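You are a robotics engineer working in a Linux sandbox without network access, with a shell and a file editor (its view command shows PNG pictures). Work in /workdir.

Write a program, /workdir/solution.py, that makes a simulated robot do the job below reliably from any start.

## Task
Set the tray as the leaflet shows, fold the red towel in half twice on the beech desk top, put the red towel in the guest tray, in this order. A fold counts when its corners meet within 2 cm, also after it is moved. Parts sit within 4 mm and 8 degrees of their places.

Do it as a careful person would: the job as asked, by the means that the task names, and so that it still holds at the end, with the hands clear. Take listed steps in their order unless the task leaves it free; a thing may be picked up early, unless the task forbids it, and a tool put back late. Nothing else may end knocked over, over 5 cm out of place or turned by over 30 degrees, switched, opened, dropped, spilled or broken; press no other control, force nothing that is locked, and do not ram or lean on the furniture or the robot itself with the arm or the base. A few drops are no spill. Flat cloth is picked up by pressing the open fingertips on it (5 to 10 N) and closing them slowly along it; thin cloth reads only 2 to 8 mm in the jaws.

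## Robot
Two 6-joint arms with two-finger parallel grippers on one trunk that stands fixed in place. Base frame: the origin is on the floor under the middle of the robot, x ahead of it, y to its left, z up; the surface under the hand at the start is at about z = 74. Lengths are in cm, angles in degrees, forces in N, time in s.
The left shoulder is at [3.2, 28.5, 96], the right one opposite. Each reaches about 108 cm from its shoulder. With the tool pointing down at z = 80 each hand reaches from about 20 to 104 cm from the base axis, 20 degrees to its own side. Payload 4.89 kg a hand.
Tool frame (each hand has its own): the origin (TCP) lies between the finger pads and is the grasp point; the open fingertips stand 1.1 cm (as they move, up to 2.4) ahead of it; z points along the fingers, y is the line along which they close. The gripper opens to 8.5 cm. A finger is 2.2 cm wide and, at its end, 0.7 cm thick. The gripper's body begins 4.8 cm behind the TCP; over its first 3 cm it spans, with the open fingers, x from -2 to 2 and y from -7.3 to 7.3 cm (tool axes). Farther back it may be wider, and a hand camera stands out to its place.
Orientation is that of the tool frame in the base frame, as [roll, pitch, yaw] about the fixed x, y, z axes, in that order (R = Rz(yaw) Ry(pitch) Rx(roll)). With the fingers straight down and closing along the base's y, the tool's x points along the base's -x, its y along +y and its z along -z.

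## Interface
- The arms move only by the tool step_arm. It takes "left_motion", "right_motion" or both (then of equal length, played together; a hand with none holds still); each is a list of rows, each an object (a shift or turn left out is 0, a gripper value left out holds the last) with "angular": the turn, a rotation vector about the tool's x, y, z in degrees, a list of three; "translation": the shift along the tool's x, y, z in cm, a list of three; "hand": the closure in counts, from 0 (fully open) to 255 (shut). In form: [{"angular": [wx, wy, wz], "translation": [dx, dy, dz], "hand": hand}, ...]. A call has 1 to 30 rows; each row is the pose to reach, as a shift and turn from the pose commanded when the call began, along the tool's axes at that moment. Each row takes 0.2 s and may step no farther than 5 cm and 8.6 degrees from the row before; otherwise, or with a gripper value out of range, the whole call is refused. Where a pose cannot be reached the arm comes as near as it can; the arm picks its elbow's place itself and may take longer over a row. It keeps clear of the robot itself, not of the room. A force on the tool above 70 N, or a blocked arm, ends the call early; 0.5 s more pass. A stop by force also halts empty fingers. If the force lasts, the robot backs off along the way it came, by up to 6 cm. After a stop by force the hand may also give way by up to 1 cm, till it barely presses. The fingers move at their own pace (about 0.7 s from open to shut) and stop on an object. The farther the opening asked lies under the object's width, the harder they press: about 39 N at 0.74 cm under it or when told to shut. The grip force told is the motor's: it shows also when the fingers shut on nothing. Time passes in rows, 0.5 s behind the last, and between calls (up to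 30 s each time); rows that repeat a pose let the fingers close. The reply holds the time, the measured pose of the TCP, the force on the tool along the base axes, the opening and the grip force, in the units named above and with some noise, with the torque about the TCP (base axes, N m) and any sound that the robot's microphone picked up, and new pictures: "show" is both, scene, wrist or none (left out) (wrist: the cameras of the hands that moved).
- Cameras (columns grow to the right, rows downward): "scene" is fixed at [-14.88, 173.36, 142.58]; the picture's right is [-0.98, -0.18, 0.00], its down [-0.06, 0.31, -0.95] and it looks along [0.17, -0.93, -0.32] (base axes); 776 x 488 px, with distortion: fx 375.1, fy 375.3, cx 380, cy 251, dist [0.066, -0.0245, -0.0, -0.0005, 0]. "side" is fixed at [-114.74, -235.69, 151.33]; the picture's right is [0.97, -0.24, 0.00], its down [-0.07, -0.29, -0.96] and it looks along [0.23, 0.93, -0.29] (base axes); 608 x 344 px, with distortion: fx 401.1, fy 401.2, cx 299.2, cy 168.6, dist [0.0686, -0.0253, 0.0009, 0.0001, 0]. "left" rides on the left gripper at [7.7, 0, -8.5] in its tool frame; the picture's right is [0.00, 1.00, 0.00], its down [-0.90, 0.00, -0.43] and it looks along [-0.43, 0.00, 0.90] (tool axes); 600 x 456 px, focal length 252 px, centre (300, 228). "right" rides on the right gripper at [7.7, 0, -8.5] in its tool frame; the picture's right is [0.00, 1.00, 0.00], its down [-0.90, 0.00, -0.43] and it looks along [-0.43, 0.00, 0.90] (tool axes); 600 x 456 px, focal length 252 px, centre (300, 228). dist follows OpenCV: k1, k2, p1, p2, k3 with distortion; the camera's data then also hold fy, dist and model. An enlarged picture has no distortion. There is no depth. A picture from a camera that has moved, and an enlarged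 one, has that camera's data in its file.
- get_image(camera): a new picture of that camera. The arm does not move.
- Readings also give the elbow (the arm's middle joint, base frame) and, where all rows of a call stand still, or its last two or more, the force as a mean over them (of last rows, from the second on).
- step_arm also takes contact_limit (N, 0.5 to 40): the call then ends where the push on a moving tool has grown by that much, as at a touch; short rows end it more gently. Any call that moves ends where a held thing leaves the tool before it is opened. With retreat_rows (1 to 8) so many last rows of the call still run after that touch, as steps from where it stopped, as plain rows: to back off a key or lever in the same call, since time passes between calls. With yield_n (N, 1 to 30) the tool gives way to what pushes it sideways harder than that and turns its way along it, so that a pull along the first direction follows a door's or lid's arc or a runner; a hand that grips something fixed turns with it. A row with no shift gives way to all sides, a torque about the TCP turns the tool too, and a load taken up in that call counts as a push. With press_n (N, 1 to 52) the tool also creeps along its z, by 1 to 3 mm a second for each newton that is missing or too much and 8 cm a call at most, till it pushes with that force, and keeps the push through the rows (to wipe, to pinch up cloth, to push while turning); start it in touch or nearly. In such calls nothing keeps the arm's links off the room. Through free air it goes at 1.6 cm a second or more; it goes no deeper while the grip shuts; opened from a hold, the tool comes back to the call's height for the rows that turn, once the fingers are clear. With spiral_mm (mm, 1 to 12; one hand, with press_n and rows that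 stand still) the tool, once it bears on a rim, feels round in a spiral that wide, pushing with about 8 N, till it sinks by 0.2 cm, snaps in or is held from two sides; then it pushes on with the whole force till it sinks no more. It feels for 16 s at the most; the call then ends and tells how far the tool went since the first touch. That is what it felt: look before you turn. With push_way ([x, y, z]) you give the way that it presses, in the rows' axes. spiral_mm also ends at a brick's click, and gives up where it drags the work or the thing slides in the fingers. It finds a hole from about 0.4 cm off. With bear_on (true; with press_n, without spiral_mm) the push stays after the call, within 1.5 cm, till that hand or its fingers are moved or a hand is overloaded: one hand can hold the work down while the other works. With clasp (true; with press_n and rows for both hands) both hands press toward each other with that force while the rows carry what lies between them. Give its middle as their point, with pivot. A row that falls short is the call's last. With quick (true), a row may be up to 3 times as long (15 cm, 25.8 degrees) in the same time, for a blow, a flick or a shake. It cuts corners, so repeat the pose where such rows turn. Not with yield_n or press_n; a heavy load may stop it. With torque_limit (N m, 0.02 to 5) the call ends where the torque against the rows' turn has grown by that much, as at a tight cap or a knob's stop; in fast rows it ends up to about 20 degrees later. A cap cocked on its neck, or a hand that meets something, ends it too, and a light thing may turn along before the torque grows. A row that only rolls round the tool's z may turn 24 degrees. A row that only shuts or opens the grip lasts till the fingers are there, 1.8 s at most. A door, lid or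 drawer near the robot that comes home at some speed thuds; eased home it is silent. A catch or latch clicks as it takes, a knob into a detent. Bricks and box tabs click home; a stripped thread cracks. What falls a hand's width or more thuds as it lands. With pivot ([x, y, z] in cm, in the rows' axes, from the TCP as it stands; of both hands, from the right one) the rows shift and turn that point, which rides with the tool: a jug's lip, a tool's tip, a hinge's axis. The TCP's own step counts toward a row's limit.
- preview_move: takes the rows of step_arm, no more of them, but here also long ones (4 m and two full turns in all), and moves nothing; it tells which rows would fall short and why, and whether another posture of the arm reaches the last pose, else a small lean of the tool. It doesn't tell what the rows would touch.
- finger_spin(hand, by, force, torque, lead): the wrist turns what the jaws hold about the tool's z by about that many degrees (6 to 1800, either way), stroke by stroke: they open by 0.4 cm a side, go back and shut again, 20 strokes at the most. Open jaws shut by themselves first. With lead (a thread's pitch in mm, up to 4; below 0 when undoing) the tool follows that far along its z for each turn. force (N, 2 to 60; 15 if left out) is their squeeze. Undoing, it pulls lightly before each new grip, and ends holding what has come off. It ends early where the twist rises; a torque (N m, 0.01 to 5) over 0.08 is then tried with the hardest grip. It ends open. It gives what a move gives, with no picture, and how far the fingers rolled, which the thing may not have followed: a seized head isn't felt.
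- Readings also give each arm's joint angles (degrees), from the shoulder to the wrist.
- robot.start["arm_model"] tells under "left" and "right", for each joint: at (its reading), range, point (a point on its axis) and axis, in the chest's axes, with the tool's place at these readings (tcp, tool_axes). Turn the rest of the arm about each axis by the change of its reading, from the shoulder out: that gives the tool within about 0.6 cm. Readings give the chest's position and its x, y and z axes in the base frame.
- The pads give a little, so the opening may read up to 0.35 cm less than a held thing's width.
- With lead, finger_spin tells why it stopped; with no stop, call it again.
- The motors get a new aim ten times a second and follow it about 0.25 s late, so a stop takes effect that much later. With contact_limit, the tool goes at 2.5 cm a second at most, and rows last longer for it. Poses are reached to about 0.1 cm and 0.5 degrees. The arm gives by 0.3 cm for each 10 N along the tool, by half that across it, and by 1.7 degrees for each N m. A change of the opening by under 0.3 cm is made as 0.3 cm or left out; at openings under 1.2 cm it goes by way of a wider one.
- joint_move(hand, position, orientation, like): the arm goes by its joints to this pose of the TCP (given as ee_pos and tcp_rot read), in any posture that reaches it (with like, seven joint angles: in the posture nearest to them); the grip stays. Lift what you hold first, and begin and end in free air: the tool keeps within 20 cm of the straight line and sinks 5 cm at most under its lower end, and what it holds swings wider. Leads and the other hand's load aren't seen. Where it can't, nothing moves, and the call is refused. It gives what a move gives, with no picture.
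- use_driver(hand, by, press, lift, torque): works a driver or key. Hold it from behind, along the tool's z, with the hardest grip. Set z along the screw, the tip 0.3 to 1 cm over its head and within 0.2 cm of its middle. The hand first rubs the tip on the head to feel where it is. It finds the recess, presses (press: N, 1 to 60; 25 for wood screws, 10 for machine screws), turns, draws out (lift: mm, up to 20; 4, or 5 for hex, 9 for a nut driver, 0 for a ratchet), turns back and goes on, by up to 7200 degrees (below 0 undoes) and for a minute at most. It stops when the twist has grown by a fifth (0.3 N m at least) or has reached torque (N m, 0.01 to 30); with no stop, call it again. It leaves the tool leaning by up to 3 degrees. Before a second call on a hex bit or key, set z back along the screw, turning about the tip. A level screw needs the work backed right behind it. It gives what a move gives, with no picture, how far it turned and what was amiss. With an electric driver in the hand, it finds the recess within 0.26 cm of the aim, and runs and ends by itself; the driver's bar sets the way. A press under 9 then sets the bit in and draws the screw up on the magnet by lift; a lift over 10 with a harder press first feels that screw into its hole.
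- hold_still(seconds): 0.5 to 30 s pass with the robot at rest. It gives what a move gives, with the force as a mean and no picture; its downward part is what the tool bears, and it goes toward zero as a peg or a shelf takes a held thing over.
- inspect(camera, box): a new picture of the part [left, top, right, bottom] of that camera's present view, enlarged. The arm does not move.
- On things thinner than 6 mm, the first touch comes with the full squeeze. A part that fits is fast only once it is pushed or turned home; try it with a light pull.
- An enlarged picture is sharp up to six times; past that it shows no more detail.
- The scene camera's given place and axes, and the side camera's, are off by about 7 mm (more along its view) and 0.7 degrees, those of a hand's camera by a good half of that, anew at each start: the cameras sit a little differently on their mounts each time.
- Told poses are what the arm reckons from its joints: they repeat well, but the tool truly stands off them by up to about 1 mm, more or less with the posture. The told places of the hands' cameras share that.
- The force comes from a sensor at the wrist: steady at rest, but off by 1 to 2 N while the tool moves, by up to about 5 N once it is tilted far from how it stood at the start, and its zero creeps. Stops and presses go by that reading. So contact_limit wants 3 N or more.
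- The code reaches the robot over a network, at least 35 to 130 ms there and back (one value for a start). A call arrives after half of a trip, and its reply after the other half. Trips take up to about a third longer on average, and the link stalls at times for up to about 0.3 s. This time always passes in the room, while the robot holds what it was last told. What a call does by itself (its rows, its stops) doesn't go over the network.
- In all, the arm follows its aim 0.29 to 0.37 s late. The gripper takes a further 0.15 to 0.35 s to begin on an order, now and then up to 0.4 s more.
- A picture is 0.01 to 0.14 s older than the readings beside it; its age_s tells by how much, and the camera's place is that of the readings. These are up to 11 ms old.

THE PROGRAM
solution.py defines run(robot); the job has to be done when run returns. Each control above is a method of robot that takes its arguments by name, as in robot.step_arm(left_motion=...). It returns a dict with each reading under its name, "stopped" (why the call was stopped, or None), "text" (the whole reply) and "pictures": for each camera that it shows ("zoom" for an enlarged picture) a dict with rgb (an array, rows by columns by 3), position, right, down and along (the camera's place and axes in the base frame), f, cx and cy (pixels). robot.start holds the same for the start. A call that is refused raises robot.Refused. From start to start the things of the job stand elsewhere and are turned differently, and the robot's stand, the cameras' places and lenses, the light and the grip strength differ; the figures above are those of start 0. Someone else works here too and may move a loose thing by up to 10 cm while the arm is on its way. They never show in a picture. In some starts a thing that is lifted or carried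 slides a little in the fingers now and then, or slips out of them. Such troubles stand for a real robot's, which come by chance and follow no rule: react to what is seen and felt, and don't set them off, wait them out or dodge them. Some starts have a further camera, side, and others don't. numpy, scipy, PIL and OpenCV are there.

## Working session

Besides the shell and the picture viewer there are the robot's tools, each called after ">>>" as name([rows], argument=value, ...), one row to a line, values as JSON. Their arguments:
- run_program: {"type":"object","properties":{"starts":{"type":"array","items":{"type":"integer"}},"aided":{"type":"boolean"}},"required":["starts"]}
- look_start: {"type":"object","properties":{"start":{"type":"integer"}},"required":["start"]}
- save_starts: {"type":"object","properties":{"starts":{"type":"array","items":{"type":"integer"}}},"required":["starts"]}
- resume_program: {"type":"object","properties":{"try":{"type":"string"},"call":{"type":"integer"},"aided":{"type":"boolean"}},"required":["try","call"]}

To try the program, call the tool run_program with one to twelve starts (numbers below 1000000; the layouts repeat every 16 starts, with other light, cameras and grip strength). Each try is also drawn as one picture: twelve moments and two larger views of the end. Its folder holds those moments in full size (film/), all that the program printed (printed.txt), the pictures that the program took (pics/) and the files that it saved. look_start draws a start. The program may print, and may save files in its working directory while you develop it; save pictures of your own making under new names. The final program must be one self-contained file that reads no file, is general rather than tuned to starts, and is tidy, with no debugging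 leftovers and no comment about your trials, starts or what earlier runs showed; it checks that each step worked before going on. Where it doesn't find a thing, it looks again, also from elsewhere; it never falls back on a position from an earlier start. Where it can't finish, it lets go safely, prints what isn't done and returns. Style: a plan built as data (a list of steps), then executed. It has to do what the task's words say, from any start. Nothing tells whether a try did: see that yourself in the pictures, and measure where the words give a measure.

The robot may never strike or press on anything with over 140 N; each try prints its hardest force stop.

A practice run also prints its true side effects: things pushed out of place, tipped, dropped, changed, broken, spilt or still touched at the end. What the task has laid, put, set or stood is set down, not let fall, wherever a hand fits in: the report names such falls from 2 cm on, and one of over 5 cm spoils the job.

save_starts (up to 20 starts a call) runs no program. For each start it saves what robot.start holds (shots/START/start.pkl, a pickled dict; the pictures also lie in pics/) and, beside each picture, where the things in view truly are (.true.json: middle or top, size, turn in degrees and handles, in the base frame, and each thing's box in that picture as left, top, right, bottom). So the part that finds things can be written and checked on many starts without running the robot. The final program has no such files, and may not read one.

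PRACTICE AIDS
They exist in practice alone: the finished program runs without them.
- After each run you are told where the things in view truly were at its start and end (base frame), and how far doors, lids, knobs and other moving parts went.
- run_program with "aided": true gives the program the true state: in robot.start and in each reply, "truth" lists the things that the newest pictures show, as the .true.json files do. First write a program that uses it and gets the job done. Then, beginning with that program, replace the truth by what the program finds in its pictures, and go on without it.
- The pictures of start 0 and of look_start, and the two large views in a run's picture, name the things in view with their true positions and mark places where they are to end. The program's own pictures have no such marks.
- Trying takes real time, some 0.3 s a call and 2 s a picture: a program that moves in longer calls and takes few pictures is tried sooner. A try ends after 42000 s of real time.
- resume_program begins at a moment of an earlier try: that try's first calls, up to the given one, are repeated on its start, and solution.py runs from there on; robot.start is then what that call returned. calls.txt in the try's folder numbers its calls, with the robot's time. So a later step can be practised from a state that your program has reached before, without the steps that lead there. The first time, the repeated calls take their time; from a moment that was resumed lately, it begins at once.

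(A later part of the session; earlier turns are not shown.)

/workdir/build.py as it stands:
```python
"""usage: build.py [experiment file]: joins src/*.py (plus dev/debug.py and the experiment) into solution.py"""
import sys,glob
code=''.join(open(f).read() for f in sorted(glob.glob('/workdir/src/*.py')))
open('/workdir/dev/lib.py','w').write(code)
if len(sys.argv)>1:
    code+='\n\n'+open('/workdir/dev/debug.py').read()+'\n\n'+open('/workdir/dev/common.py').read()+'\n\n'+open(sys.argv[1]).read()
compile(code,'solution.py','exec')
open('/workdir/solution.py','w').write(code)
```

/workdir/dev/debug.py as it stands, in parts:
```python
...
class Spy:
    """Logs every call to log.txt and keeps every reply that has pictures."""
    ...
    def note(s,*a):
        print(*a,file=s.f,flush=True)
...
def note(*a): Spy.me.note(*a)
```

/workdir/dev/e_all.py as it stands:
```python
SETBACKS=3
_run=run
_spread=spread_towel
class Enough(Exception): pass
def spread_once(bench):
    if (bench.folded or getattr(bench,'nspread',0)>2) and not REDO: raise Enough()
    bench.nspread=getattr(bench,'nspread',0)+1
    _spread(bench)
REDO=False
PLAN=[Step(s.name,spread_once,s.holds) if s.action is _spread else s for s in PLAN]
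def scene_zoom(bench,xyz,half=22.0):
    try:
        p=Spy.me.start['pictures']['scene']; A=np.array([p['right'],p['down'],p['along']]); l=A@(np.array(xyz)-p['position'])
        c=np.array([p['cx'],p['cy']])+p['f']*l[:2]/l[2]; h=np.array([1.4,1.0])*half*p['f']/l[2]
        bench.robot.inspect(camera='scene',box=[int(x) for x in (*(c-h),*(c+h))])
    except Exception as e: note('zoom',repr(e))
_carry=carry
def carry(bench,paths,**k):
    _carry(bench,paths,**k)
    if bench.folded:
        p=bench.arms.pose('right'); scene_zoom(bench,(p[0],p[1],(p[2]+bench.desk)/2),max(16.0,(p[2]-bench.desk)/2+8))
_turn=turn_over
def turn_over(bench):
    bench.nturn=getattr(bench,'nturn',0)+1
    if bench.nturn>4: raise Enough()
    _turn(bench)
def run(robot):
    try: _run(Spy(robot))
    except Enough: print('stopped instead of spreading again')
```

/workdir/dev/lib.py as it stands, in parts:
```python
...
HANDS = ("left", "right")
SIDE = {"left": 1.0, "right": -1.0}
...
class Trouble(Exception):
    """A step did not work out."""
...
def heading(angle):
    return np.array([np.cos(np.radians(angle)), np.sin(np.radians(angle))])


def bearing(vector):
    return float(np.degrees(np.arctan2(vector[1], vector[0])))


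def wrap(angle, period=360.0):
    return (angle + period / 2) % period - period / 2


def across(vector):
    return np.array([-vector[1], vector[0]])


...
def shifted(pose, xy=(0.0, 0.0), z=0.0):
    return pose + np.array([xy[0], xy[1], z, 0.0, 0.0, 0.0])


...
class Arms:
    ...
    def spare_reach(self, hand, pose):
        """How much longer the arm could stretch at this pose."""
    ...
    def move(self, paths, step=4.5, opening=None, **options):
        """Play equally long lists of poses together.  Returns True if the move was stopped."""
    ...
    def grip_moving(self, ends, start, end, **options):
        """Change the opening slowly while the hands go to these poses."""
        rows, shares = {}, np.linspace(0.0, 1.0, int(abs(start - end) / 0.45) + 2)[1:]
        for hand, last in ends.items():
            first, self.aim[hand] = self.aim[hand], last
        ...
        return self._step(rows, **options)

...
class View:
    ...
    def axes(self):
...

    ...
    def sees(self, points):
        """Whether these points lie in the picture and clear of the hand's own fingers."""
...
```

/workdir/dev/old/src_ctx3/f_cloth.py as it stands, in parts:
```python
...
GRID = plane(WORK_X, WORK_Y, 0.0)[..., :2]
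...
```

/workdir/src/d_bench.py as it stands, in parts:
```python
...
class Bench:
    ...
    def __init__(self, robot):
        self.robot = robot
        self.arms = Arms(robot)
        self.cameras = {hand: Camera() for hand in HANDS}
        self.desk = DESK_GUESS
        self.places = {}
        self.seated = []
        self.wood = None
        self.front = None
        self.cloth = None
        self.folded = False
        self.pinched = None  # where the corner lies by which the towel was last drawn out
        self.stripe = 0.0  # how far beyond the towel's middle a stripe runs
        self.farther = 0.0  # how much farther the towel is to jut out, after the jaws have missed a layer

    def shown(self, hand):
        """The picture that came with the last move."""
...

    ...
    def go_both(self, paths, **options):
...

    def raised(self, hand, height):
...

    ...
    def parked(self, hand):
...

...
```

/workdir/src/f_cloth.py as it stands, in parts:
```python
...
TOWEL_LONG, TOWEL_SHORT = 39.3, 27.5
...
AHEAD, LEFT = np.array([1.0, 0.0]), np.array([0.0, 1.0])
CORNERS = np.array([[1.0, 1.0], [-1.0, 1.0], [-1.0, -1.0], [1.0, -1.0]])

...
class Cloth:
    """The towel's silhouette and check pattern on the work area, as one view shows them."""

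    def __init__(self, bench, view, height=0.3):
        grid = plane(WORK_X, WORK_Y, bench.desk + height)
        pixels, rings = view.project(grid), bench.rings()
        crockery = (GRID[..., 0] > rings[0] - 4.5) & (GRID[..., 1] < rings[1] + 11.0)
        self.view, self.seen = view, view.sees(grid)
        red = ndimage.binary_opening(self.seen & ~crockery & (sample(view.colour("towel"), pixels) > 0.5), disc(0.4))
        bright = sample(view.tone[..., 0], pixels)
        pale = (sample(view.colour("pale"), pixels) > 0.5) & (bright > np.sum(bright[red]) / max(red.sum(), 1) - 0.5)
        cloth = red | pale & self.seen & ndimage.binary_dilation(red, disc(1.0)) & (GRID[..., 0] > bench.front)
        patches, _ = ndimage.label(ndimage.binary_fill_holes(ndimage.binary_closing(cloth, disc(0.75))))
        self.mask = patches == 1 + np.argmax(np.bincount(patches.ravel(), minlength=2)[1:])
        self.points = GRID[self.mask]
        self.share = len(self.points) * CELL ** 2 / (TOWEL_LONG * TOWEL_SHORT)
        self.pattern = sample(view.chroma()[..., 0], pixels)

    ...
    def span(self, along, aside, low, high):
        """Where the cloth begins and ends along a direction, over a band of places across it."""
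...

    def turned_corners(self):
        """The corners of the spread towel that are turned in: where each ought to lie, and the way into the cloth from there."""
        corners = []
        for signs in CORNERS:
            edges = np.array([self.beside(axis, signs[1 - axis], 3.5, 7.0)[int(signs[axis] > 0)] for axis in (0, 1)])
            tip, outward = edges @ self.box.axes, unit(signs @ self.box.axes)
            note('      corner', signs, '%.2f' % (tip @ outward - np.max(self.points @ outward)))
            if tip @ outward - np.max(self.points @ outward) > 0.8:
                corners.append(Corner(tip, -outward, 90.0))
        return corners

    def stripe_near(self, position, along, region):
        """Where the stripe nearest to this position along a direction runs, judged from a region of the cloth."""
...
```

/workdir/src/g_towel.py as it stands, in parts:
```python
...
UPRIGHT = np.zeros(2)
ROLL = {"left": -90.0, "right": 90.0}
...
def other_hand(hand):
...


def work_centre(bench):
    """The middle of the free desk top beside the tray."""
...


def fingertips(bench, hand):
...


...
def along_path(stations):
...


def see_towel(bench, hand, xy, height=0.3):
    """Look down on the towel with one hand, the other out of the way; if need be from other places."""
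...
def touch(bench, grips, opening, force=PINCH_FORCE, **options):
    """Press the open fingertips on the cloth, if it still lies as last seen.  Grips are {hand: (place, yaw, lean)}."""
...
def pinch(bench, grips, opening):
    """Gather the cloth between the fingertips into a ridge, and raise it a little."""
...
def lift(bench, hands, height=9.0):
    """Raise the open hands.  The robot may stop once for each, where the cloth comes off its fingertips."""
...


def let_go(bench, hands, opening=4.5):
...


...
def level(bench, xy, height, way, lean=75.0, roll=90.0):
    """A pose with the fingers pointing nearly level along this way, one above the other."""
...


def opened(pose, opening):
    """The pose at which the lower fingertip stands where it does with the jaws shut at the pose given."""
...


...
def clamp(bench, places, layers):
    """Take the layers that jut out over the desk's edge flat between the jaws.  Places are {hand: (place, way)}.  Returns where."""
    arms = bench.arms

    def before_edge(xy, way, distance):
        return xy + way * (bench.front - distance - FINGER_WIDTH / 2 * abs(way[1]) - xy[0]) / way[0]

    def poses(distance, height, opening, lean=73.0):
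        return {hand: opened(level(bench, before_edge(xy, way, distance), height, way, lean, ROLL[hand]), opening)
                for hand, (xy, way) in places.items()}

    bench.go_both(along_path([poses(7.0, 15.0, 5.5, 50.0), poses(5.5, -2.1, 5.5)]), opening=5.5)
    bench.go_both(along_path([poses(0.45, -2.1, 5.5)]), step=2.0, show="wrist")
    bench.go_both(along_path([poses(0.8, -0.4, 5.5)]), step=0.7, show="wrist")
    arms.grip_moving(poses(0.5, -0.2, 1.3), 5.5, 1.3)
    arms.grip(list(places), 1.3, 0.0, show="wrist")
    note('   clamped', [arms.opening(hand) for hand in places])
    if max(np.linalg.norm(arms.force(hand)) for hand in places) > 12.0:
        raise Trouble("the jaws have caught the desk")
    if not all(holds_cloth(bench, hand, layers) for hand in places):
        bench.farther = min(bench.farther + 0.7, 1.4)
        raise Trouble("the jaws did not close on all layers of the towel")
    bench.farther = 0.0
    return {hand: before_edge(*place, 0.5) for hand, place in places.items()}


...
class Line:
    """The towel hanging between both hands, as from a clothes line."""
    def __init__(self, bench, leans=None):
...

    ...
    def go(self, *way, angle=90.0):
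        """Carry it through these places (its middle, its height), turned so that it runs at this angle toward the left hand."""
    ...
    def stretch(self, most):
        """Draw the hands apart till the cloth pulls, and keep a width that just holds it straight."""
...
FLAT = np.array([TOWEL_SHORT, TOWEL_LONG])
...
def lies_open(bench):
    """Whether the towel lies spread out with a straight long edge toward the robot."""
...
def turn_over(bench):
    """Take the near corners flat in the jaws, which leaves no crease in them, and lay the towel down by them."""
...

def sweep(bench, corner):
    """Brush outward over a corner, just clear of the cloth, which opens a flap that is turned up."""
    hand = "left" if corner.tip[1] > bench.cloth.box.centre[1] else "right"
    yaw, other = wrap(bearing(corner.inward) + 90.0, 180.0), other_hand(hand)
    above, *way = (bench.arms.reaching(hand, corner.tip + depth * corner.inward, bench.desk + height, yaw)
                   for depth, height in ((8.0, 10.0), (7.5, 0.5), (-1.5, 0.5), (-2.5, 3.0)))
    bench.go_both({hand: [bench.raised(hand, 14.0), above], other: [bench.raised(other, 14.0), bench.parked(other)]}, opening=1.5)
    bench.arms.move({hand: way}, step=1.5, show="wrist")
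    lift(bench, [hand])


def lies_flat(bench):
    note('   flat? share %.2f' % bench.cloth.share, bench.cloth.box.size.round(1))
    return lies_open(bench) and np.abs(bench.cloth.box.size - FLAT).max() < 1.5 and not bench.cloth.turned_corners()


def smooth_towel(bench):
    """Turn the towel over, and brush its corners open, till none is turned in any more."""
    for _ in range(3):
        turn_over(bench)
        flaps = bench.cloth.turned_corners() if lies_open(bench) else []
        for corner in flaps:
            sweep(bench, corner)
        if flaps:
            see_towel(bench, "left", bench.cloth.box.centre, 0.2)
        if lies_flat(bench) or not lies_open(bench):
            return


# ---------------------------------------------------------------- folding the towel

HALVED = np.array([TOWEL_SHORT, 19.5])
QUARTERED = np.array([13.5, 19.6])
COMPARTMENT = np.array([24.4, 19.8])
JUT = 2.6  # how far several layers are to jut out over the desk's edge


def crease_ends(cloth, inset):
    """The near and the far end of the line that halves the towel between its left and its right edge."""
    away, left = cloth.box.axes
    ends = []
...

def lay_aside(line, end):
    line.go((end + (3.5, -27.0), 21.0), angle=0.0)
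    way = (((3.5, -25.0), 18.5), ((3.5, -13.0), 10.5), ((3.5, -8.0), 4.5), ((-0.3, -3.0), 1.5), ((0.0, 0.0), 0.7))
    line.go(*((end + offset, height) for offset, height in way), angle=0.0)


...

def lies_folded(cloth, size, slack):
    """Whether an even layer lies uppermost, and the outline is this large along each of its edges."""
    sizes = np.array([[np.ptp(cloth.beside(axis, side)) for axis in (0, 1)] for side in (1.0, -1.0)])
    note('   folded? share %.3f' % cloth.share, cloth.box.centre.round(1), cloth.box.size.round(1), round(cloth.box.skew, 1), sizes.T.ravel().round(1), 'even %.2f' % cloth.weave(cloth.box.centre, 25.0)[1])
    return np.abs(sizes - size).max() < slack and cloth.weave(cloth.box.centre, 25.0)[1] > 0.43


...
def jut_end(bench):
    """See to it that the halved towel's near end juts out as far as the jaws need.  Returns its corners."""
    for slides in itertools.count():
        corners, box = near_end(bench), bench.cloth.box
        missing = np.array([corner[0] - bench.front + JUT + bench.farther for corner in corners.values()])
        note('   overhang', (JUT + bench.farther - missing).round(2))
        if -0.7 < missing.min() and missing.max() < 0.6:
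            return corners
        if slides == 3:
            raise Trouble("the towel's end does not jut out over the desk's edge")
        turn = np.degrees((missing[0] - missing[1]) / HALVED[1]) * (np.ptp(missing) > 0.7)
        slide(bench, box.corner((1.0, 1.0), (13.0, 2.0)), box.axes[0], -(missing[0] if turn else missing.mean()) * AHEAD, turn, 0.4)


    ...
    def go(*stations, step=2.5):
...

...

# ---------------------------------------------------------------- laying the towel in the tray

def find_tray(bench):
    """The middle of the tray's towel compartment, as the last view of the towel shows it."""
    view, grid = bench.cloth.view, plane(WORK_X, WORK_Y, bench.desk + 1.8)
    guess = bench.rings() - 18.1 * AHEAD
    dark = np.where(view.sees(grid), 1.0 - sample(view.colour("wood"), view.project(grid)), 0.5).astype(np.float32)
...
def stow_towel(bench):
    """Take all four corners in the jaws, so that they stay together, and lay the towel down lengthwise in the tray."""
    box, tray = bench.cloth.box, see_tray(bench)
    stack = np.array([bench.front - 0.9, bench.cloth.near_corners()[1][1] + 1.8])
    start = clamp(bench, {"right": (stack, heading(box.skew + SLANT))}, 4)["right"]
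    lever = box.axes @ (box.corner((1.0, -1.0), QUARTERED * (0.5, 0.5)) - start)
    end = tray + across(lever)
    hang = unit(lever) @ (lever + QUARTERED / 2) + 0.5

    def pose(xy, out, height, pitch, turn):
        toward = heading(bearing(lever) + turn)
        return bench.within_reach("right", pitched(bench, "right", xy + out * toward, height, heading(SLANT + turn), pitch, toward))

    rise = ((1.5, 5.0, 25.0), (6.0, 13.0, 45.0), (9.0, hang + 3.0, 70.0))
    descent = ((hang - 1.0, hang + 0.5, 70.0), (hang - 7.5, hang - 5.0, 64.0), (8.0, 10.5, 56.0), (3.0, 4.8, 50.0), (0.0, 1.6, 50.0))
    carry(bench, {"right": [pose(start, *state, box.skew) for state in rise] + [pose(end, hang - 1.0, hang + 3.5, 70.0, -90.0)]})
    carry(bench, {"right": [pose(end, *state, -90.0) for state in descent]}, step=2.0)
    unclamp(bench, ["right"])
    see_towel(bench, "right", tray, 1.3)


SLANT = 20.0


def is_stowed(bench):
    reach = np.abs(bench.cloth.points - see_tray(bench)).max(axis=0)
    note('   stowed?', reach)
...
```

```bash
cd /workdir && python - <<'EOF'
import re
def sub(f,a,b,n=1):
    s=open(f).read(); assert s.count(a)>=1,(f,a); assert n!=1 or s.count(a)==1,(f,a,s.count(a)); open(f,'w').write(s.replace(a,b))
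F='src/f_cloth.py'; G='src/g_towel.py'; D='src/d_bench.py'
sub(F,'def __init__(self, bench, view, height=0.3):','def __init__(self, bench, view, height=0.3, region=True):')
sub(F,'self.view, self.seen = view, view.sees(grid)','self.view, self.seen = view, view.sees(grid) & region')
sub(F,'''    def turned_corners(self):
        """The corners of the spread towel that are turned in: where each ought to lie, and the way into the cloth from there."""
        corners = []
        for signs in CORNERS:''','''    def turned_corners(self, slack, which=CORNERS):
        """The corners of the spread towel that are turned in: where each ought to lie, and the way into the cloth from there."""
        corners = []
        for signs in which:''')
sub(F,'np.max(self.points @ outward) > 0.8:','np.max(self.points @ outward) > slack:')
sub(F,'CORNERS = np.array([[1.0, 1.0], [-1.0, 1.0], [-1.0, -1.0], [1.0, -1.0]])','CORNERS = np.array([[-1.0, 1.0], [-1.0, -1.0], [1.0, -1.0], [1.0, 1.0]])  # the near ones first')
sub(D,'''        self.farther = 0.0''','''        self.offset = 0.0  # how much farther from the robot the halved towel's lower layer lies than its upper one
        self.turns = 0  # how often the spread towel has been turned over
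        self.farther = 0.0''')
sub(G,'''    bench.go_both(along_path([poses(0.8, -0.4, 5.5)]), step=0.7, show="wrist")
    arms.grip_moving(poses(0.5, -0.2, 1.3), 5.5, 1.3)
''','''    bench.go_both(along_path([poses(distance, height, 5.5) for distance, height in ((0.5, -1.5), (1.0, -0.8), (1.25, 0.1))]), step=0.45, show="wrist")
    bench.go_both(along_path([poses(0.5, 0.1, 5.5)]), step=0.45, show="wrist")
    arms.grip_moving(poses(0.5, -0.1, 1.3), 5.5, 1.3)
''')
sub(G,'''    """Take the layers that jut out over the desk's edge flat between the jaws.  Places are {hand: (place, way)}.  Returns where."""''',
'''    """Take the layers that jut out over the desk's edge flat between the jaws.  Places are {hand: (place, way)}.  Returns where.

    The lower finger rises along the arc that lifts their drooping edge, and only then slides in under them.
    """''')
s=open(G).read()
a=s.index('def sweep(bench, corner):'); b=s.index('# ---------------------------------------------------------------- folding the towel')
s=s[:a]+'''def sweep(bench, corner):
    """Skim outward over a corner with one finger, as with a spatula, which turns back a flap that lies on it."""
    hand = "left" if corner.tip[1] > bench.cloth.box.centre[1] else "right"
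    roll, other = wrap(bearing(-corner.inward) + 90.0, 180.0) - bearing(-corner.inward), other_hand(hand)
    above, *way = (opened(level(bench, corner.tip + depth * corner.inward, height, -corner.inward, 42.0, roll), 4.0)
                   for depth, height in ((8.0, 10.0), (7.5, 0.85), (0.0, 0.85), (-0.5, 3.0)))
    bench.go_both({hand: [bench.raised(hand, 14.0), above], other: [bench.raised(other, 14.0), bench.parked(other)]}, opening=4.0)
    bench.arms.move({hand: way}, step=1.2, show="wrist")
    lift(bench, [hand])


def flaps(bench, which=CORNERS):
    """The corners that are turned in.  Small flaps that outlast several turns of the towel are left."""
    return bench.cloth.turned_corners(0.7 if bench.turns < 3 else 1.3, which)


def open_flaps(bench, which=CORNERS):
    corners = flaps(bench, which)
    for corner in corners:
        sweep(bench, corner)
    if corners:
        see_towel(bench, "left", bench.cloth.box.centre, 0.2)


def lies_flat(bench):
    note('   flat? share %.2f' % bench.cloth.share, bench.cloth.box.size.round(1))
    return lies_open(bench) and np.abs(bench.cloth.box.size - FLAT).max() < 1.5 and not flaps(bench)


def smooth_towel(bench):
    """Turn the towel over, and brush its corners open, till none is turned in any more."""
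    open_flaps(bench, CORNERS[:2])
    for _ in range(4):
        turn_over(bench)
        bench.turns += 1
        if lies_open(bench):
            open_flaps(bench)
        if lies_flat(bench) or not lies_open(bench):
            return


'''+s[b:]
a=s.index('def lay_aside(line, end):'); b=s.index('def lies_folded(')
s=s[:a]+'''def mismatch(bench, line):
    """How far the left half's corners would miss the right half's, at the near and the far end of the raised middle line.

    Each row tells how much farther from the robot the left one lies, and how much farther from that line.
    """
    away, left = heading(line.angle), heading(line.angle + 90.0)
    misses = []
    for hand in reversed(HANDS):
        grip, outward, view, corners = fingertips(bench, hand), SIDE[hand] * away, bench.shown(hand), []
        for aside in (left, -left):
            half = Cloth(bench, view, 0.15, (GRID - grip) @ aside > 5.0)
            side = half.span(aside, outward, grip @ outward - 5.0, grip @ outward - 1.0)[1]
            corners.append((SIDE[hand] * half.span(outward, aside, side - 4.5, side - 1.5)[1], side - grip @ aside))
        misses.append(np.subtract(*corners))
    note('   mismatch', np.round(misses, 2).tolist())
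    return np.array(misses)


def raise_middle(bench):
    """Pinch the towel at both ends of its middle line, and raise that line with both halves still lying on the desk."""
    near, far = crease_ends(bench.cloth, 1.6)
    yaw = bearing(far - near)
    pinch(bench, {"left": (far, yaw, UPRIGHT), "right": (near, yaw, UPRIGHT)}, 5.0)
    line = Line(bench)
    line.go((line.middle, 6.0), angle=line.angle)
    return line


def draw_flat(bench, line):
    """Let go of the raised middle line, press on the towel beside its left and right edge, and draw it flat again."""
    line.go((line.middle, 1.0), angle=line.angle)
    let_go(bench, HANDS, 4.0)
    box = see_towel(bench, "left", line.middle, 0.2).box
    touch(bench, {hand: (box.corner((0.0, SIDE[hand]), 3.5), box.skew + ROLL[hand], UPRIGHT) for hand in HANDS}, 7.5)
    more = box.axes[1] * (TOWEL_LONG + 0.6 - box.size[1]) / 2
    bench.arms.move({hand: [shifted(bench.arms.pose(hand), SIDE[hand] * more)] for hand in HANDS}, step=0.7, press_n=6.0)
    lift(bench, HANDS)
    see_towel(bench, "left", line.middle, 0.2)
    if not lies_flat(bench):
        raise Trouble("the towel does not lie flat any more")


def fold_once(bench):
    """Lift the towel by its middle line, so that its halves hang side by side, and lay it down toward the left.

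    Its near end is drawn out over the desk's edge, where the jaws can get under it.
    """
    middle = bench.cloth.box.centre @ bench.cloth.box.axes[0]
    bench.stripe = bench.cloth.stripe_near(middle, bench.cloth.box.axes[0], bench.cloth.mask) - middle
    for tries in itertools.count(1):
        line = raise_middle(bench)
        misses = mismatch(bench, line)
        if np.linalg.norm(misses, axis=1).max() < 0.9 + 0.1 * tries and not force_redo(tries):
            break
        draw_flat(bench, line)
        if tries == 3:
            raise Trouble("the towel's halves do not come out even")
    bench.offset = misses[:, 0].mean()
    line.width -= 0.3
    line.go((line.middle, TOWEL_LONG / 2), angle=line.angle)
    line.stretch(line.width + 4.0)
    end = np.array([bench.front - JUT + TOWEL_SHORT / 2, work_centre(bench)[1] + 9.0])
    line.go((end + (3.5, -27.0), 21.0), angle=0.0)
    way = (((3.5, -25.0), 18.5), ((3.5, -13.0), 10.5), ((3.5, -8.0), 4.5), ((-0.3, -3.0), 1.5), ((0.0, 0.0), 0.7))
    line.go(*((end + offset, height) for offset, height in way), angle=0.0)
    let_go(bench, HANDS, 4.0)
    bench.folded = True
    see_towel(bench, "right", end - 9.0 * LEFT, 0.4)


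'''+s[b:]
s=s.replace('JUT = 2.6  #','JUT = 2.45  #')
s=s.replace('''        missing = np.array([corner[0] - bench.front + JUT + bench.farther for corner in corners.values()])
        note('   overhang', (JUT + bench.farther - missing).round(2))''','''        missing = np.array([corners["left"][0], corners["right"][0] + bench.offset / 2]) - bench.front + JUT + bench.farther
        note('   overhang', (JUT + bench.farther - missing).round(2))''')
s=s.replace('end = tray + across(lever)','end = tray + across(lever) - 1.8 * LEFT').replace('(3.0, 4.8, 50.0), (0.0, 1.6, 50.0))','(3.0, 4.8, 50.0), (0.0, 1.8, 50.0))')
s=s.replace('''

SLANT = 20.0

''','\n').replace('''# ---------------------------------------------------------------- laying the towel in the tray

''','''# ---------------------------------------------------------------- laying the towel in the tray

SLANT = 20.0  # how far the jaws point to the left as they take the stacked corners


''')
open(G,'w').write(s)
EOF
cat >> dev/e_all.py <<'EOF'
def force_redo(tries):
    return tries==1 and int(abs(Spy.me.start['left_ee_pos'][0]*100+Spy.me.start['right_ee_pos'][1]*100))%2==1
EOF
sed -i 's/if bench.nturn>4/if bench.nturn>5/' dev/e_all.py; python build.py dev/e_all.py; cat dev/mock.py
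```

```text
"""kinematic mock: flat synthetic pictures, checks rows and reach"""
import sys,os,pickle,numpy as np,cv2
from scipy.spatial.transform import Rotation as R
FRONT=float(sys.argv[1]); TY=float(sys.argv[2])
os.makedirs('/tmp/m_start%s'%sys.argv[3],exist_ok=True); os.chdir('/tmp/m_start%s'%sys.argv[3]); open('log.txt','w')
sys.path.insert(0,'/workdir'); import solution as S
sys.path.insert(0,'/workdir/dev'); from ik import Arm
IK={h:Arm(h) for h in S.HANDS}; POSES=[]
K=8; xs=np.arange(30,130,1/K); ys=np.arange(-90,90,1/K); X,Y=np.meshgrid(xs,ys,indexing='ij')
def draw(polys):
    im=np.zeros(X.shape+(3,),np.uint8); im[:]=(190,140,85); im[X<FRONT]=(90,88,85); im[(abs(X-FRONT-22.3)<18.5)&(abs(Y-TY)<10.5)]=(45,45,45)
    for P,ang in polys:
        m=np.zeros(X.shape,np.uint8); cv2.fillPoly(m,[np.int32([((p[1]+90)*K,(p[0]-30)*K) for p in P])],1)
        c,s=np.cos(np.radians(ang)),np.sin(np.radians(ang)); w=((X*c+Y*s)%4.4<1)|((Y*c-X*s)%4.4<1)
        im[(m>0)&~w]=(150,40,32); im[(m>0)&w]=(175,125,105)
    return im
def box(c,a,b,t=0):
    u,v=S.heading(t),S.heading(t+90); return [(tuple(np.array(c)+i*a/2*u+j*b/2*v)) for i,j in((1,1),(1,-1),(-1,-1),(-1,1))],t
F=FRONT; Yc=max(TY+36.5,6); OV=float(sys.argv[4]) if len(sys.argv)>4 else 3.1

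IM={k:draw(s) for k,s in dict(start=[([(F+32,36),(F+14,42),(F+8,18),(F+18,14)],20)],
 trail=[([(F+17,Yc+27),(F+8,Yc+2),(F+16,Yc-16),(F+26,Yc+4)],30)],
 diag=[([(F+8,Yc+23.7),(F+8,Yc-23.7),(F+30.3,Yc-8)],-35),([(F+8,Yc+23.7),(F+8,Yc-23.7),(F+30.3,Yc+8)],35)],
 flat=[box((F+17,Yc),27.5,39.3)], half=[box((F-2.6+13.75,Yc),27.5,19.5,1)], quart=[box((F-2.6+6.75,Yc-3),13.5,19.6)], tray=[box((F+16.7,TY),19.6,13.5)]).items()}
def after(name,stage,before=False):
    f=getattr(S,name)
    def g(*a,**k):
        st=stage() if callable(stage) else stage
        if before: rob.next=st
        r=f(*a,**k)
        if not before: rob.stage=st
        return r
    setattr(S,name,g)
after('trail','trail'); after('lay_diagonal','diag'); after('lay_flat','flat'); after('fold_once','half',1)
after('unclamp',lambda:'quart' if rob.stage[:4]=='half' else 'tray')
S.seen_tail=lambda b,h,g:g
S.Cloth.stripe_near=lambda s,p,a,r:p
_see=S.see_towel
def see(*a,**k):
    if rob.next: rob.stage,rob.next=rob.next,None
    return _see(*a,**k)
S.see_towel=see
class Robot:
    Refused=ValueError
    def __init__(s):
        s.start=pickle.load(open('/workdir/shots/0/start.pkl','rb')); s.t=0; s.stage='start'; s.next=None; s.F={}
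        s.p={h:np.array(s.start[h+'_ee_pos'],float) for h in S.HANDS}; s.R={h:R.from_euler('xyz',s.start[h+'_tcp_rot'],degrees=True).as_matrix() for h in S.HANDS}; s.o=dict.fromkeys(S.HANDS,8.5); s.worst={}
    def pic(s,h):
        A=s.R[h]; eye=s.p[h]+A@[7.7,0,-8.5]; ax=[A@np.array(v) for v in([0,1,0],[-.903,0,-.43],[-.43,0,.903])]
        u,v=np.meshgrid((np.arange(600)-299.5)/252,(np.arange(456)-227.5)/252); d=u[...,None]*ax[0]+v[...,None]*ax[1]+ax[2]
        P=eye+d*((74-eye[2])/np.minimum(d[...,2:],-.01))
        return dict(rgb=cv2.remap(IM[s.stage],np.float32((P[...,1]+90)*K),np.float32((P[...,0]-30)*K),1,borderMode=cv2.BORDER_REPLICATE),position=eye,right=ax[0],down=ax[1],along=ax[2],f=252,cx=300,cy=228)
    def reply(s,hs=()):
        r=dict(t=round(s.t,1),stopped=None,text='',pictures={h:s.pic(h) for h in hs})
        for h in S.HANDS: r.update({h+'_ee_pos':s.p[h].round(2).tolist(),h+'_tcp_rot':R.from_matrix(s.R[h]).as_euler('xyz',degrees=True).round(1).tolist(),h+'_force':[0,0,s.F.get(h,0)],h+'_opening':max(s.o[h],.4),h+'_grasp_force':0})
        return r
    def inspect(s,**k): return s.reply()
    def get_image(s,camera): return s.reply([camera])
    def step_arm(s,show=None,**k):
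        hs=[h for h in S.HANDS if h+'_motion' in k]; adv=False
        for h in hs:
            rows=k[h+'_motion'][:2 if 'contact_limit' in k else 99]; assert 1<=len(rows)<=30; p0,R0=s.p[h],s.R[h]; was=s.o[h]; worst=(99,)
            for r in rows:
                p=p0+R0@r['translation']; A=R0@R.from_rotvec(r['angular'],degrees=True).as_matrix()
                assert np.linalg.norm(p-s.p[h])<5 and np.degrees(R.from_matrix(s.R[h].T@A).magnitude())<8.6,(p-s.p[h])
                s.p[h],s.R[h]=p,A
                a=IK[h]; a.solve(p,A); worst=min(worst,(round(a.margin.min() if a.err<0.3 else -99,1),int(a.margin.argmin()),p.round(1).tolist()))
                if 'hand' in r: s.o[h]=8.5*(1-r['hand']/255)
                lean=S.unit(A[:2,2])*np.degrees(np.arccos(min(1,-A[2,2]))); yaw=S.bearing((S.swing(lean).T@A@S.TOOL_DOWN)[:,0])
                sp=s.arms.spare_reach(h,S.pose_at(p,p[2],yaw,lean))
                if sp<0.4 or abs(yaw)>140: print('  !!',h,p.round(1),round(yaw),lean.round(),round(sp,1),'stage',s.stage)
            if worst[0]<5: print('  joint',h,worst,S.Spy.me.n+1,s.stage)
            s.F[h]=k.get('press_n',0)
            if 'press_n' in k: s.p[h][2]=74+S.tip_length(s.o[h])
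            adv|=was<.5 and s.o[h]>2
        d=np.linalg.norm(s.p['left']-s.p['right']); POSES.append((S.Spy.me.n+1,{h:(s.p[h].copy(),s.R[h].copy(),s.o[h]) for h in S.HANDS}))
        if d<15: print('  close',round(d,1),s.p['left'].round(),s.p['right'].round(),s.stage)
        s.t+=.2*len(rows)+.7
        return dict(s.reply(hs if show else ()),stopped='touch' if 'contact_limit' in k else None)
rob=Robot(); spy=S.Spy(rob); b=S.Bench(spy); rob.arms=b.arms; b.overview(); b.front=FRONT
b.places={x:np.array([FRONT+34.8,TY+(-4.5 if x not in(S.POT,S.SMALL_RING) else 4.9),74.5]) for x in S.PARTS+S.RINGS}
for st in S.PLAN[5:]:
    S.note('STEP',st.name); getattr(S,st.action.__name__.replace("spread_once","spread_towel"))(b); print(st.name,st.holds(b),round(rob.t))
S.free_hands(b)
b.cloth.box.centre=np.array([F+17,Yc])
for s in S.CORNERS: S.sweep(b,S.Corner(np.array([F+17,Yc])+s*(13.8,19.7),-S.unit(s),90)); print(s,POSES[-2][1]['left' if s[1]>0 else 'right'][1][:,2].round(2))

pickle.dump(POSES,open('/workdir/dev/poses_%s.pkl'%sys.argv[3],'wb'))
```

```bash
cd /workdir && sed -i "s/^S.seen_tail=lambda b,h,g:g/S.seen_tail=lambda b,h,g:g\nS.force_redo=lambda t:t==1/; s/after('fold_once','half',1)/_mm=S.mismatch\ndef mm(b,l):\n    r=_mm(b,l); rob.k=getattr(rob,'k',0)+1\n    if rob.k==2: rob.next='half'\n    return r\nS.mismatch=mm/" dev/mock.py && (python dev/mock.py 57.3 -45 2; python dev/mock.py 62.3 -30.5 3) 2>&1 | tail -60; grep -h "mismatch" /tmp/m_start2/log.txt
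```

```text
spread the towel out True 78
smooth its corners True 118
fold it in half True 171
fold it in half again True 208
  joint right (np.float64(4.6), 3, [50.4, -7.3, 75.1]) 103 quart
  !! right [ 59.3   2.8 100. ] 142 [44. -5.] 29.7 stage quart
lay it in the tray True 242
[-1.  1.] [-0.47  0.47 -0.74]
[-1. -1.] [-0.47 -0.47 -0.74]
[ 1. -1.] [ 0.47 -0.47 -0.74]
[1. 1.] [ 0.47  0.47 -0.74]
spread the towel out True 78
smooth its corners True 118
fold it in half True 172
fold it in half again True 208
  !! right [64.   2.2 98. ] 140 [46. -3.] 28.6 stage quart
  !! right [ 64.3   2.9 100.4] 142 [43. -6.] 25.9 stage quart
lay it in the tray True 240
[-1.  1.] [-0.47  0.47 -0.74]
  !! right [71.2 -8.  87. ] -45 [-30. -30.] -0.1 stage tray
  joint right (np.float64(-1.1), 2, [71.2, -8.0, 87.0]) 124 tray
  !! right [71.1 -8.1 85.8] -45 [-30. -30.] 0.1 stage tray
  joint right (np.float64(4.8), 2, [71.1, -8.1, 85.8]) 125 tray
[-1. -1.] [-0.47 -0.47 -0.74]
[ 1. -1.] [ 0.47 -0.47 -0.74]
[1. 1.] [ 0.47  0.47 -0.74]
   mismatch [[0.01, 0.26], [0.01, 0.24]]
   mismatch [[0.02, 0.26], [0.27, 0.23]]
```

```bash
cd /workdir && python - <<'EOF'
G='src/g_towel.py'; s=open(G).read()
a='''    above, *way = (opened(level(bench, corner.tip + depth * corner.inward, height, -corner.inward, 42.0, roll), 4.0)
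                   for depth, height in ((8.0, 10.0), (7.5, 0.85), (0.0, 0.85), (-0.5, 3.0)))
'''
b='''    for lean in np.arange(42.0, 0.0, -4.0):
        above, *way = (opened(level(bench, corner.tip + depth * corner.inward, height, -corner.inward, lean, roll), 4.0)
                       for depth, height in ((7.5, 9.0), (7.0, 0.85), (0.0, 0.85), (-0.5, 3.0)))
        if bench.arms.spare_reach(hand, above) > 1.5:
            break
'''
assert a in s; open(G,'w').write(s.replace(a,b))
EOF
python build.py dev/e_all.py && python dev/mock.py 62.3 -30.5 3 2>&1 | tail -5
```

```text
lay it in the tray True 240
[-1.  1.] [-0.47  0.47 -0.74]
[-1. -1.] [-0.44 -0.44 -0.79]
[ 1. -1.] [ 0.47 -0.47 -0.74]
[1. 1.] [ 0.47  0.47 -0.74]
```

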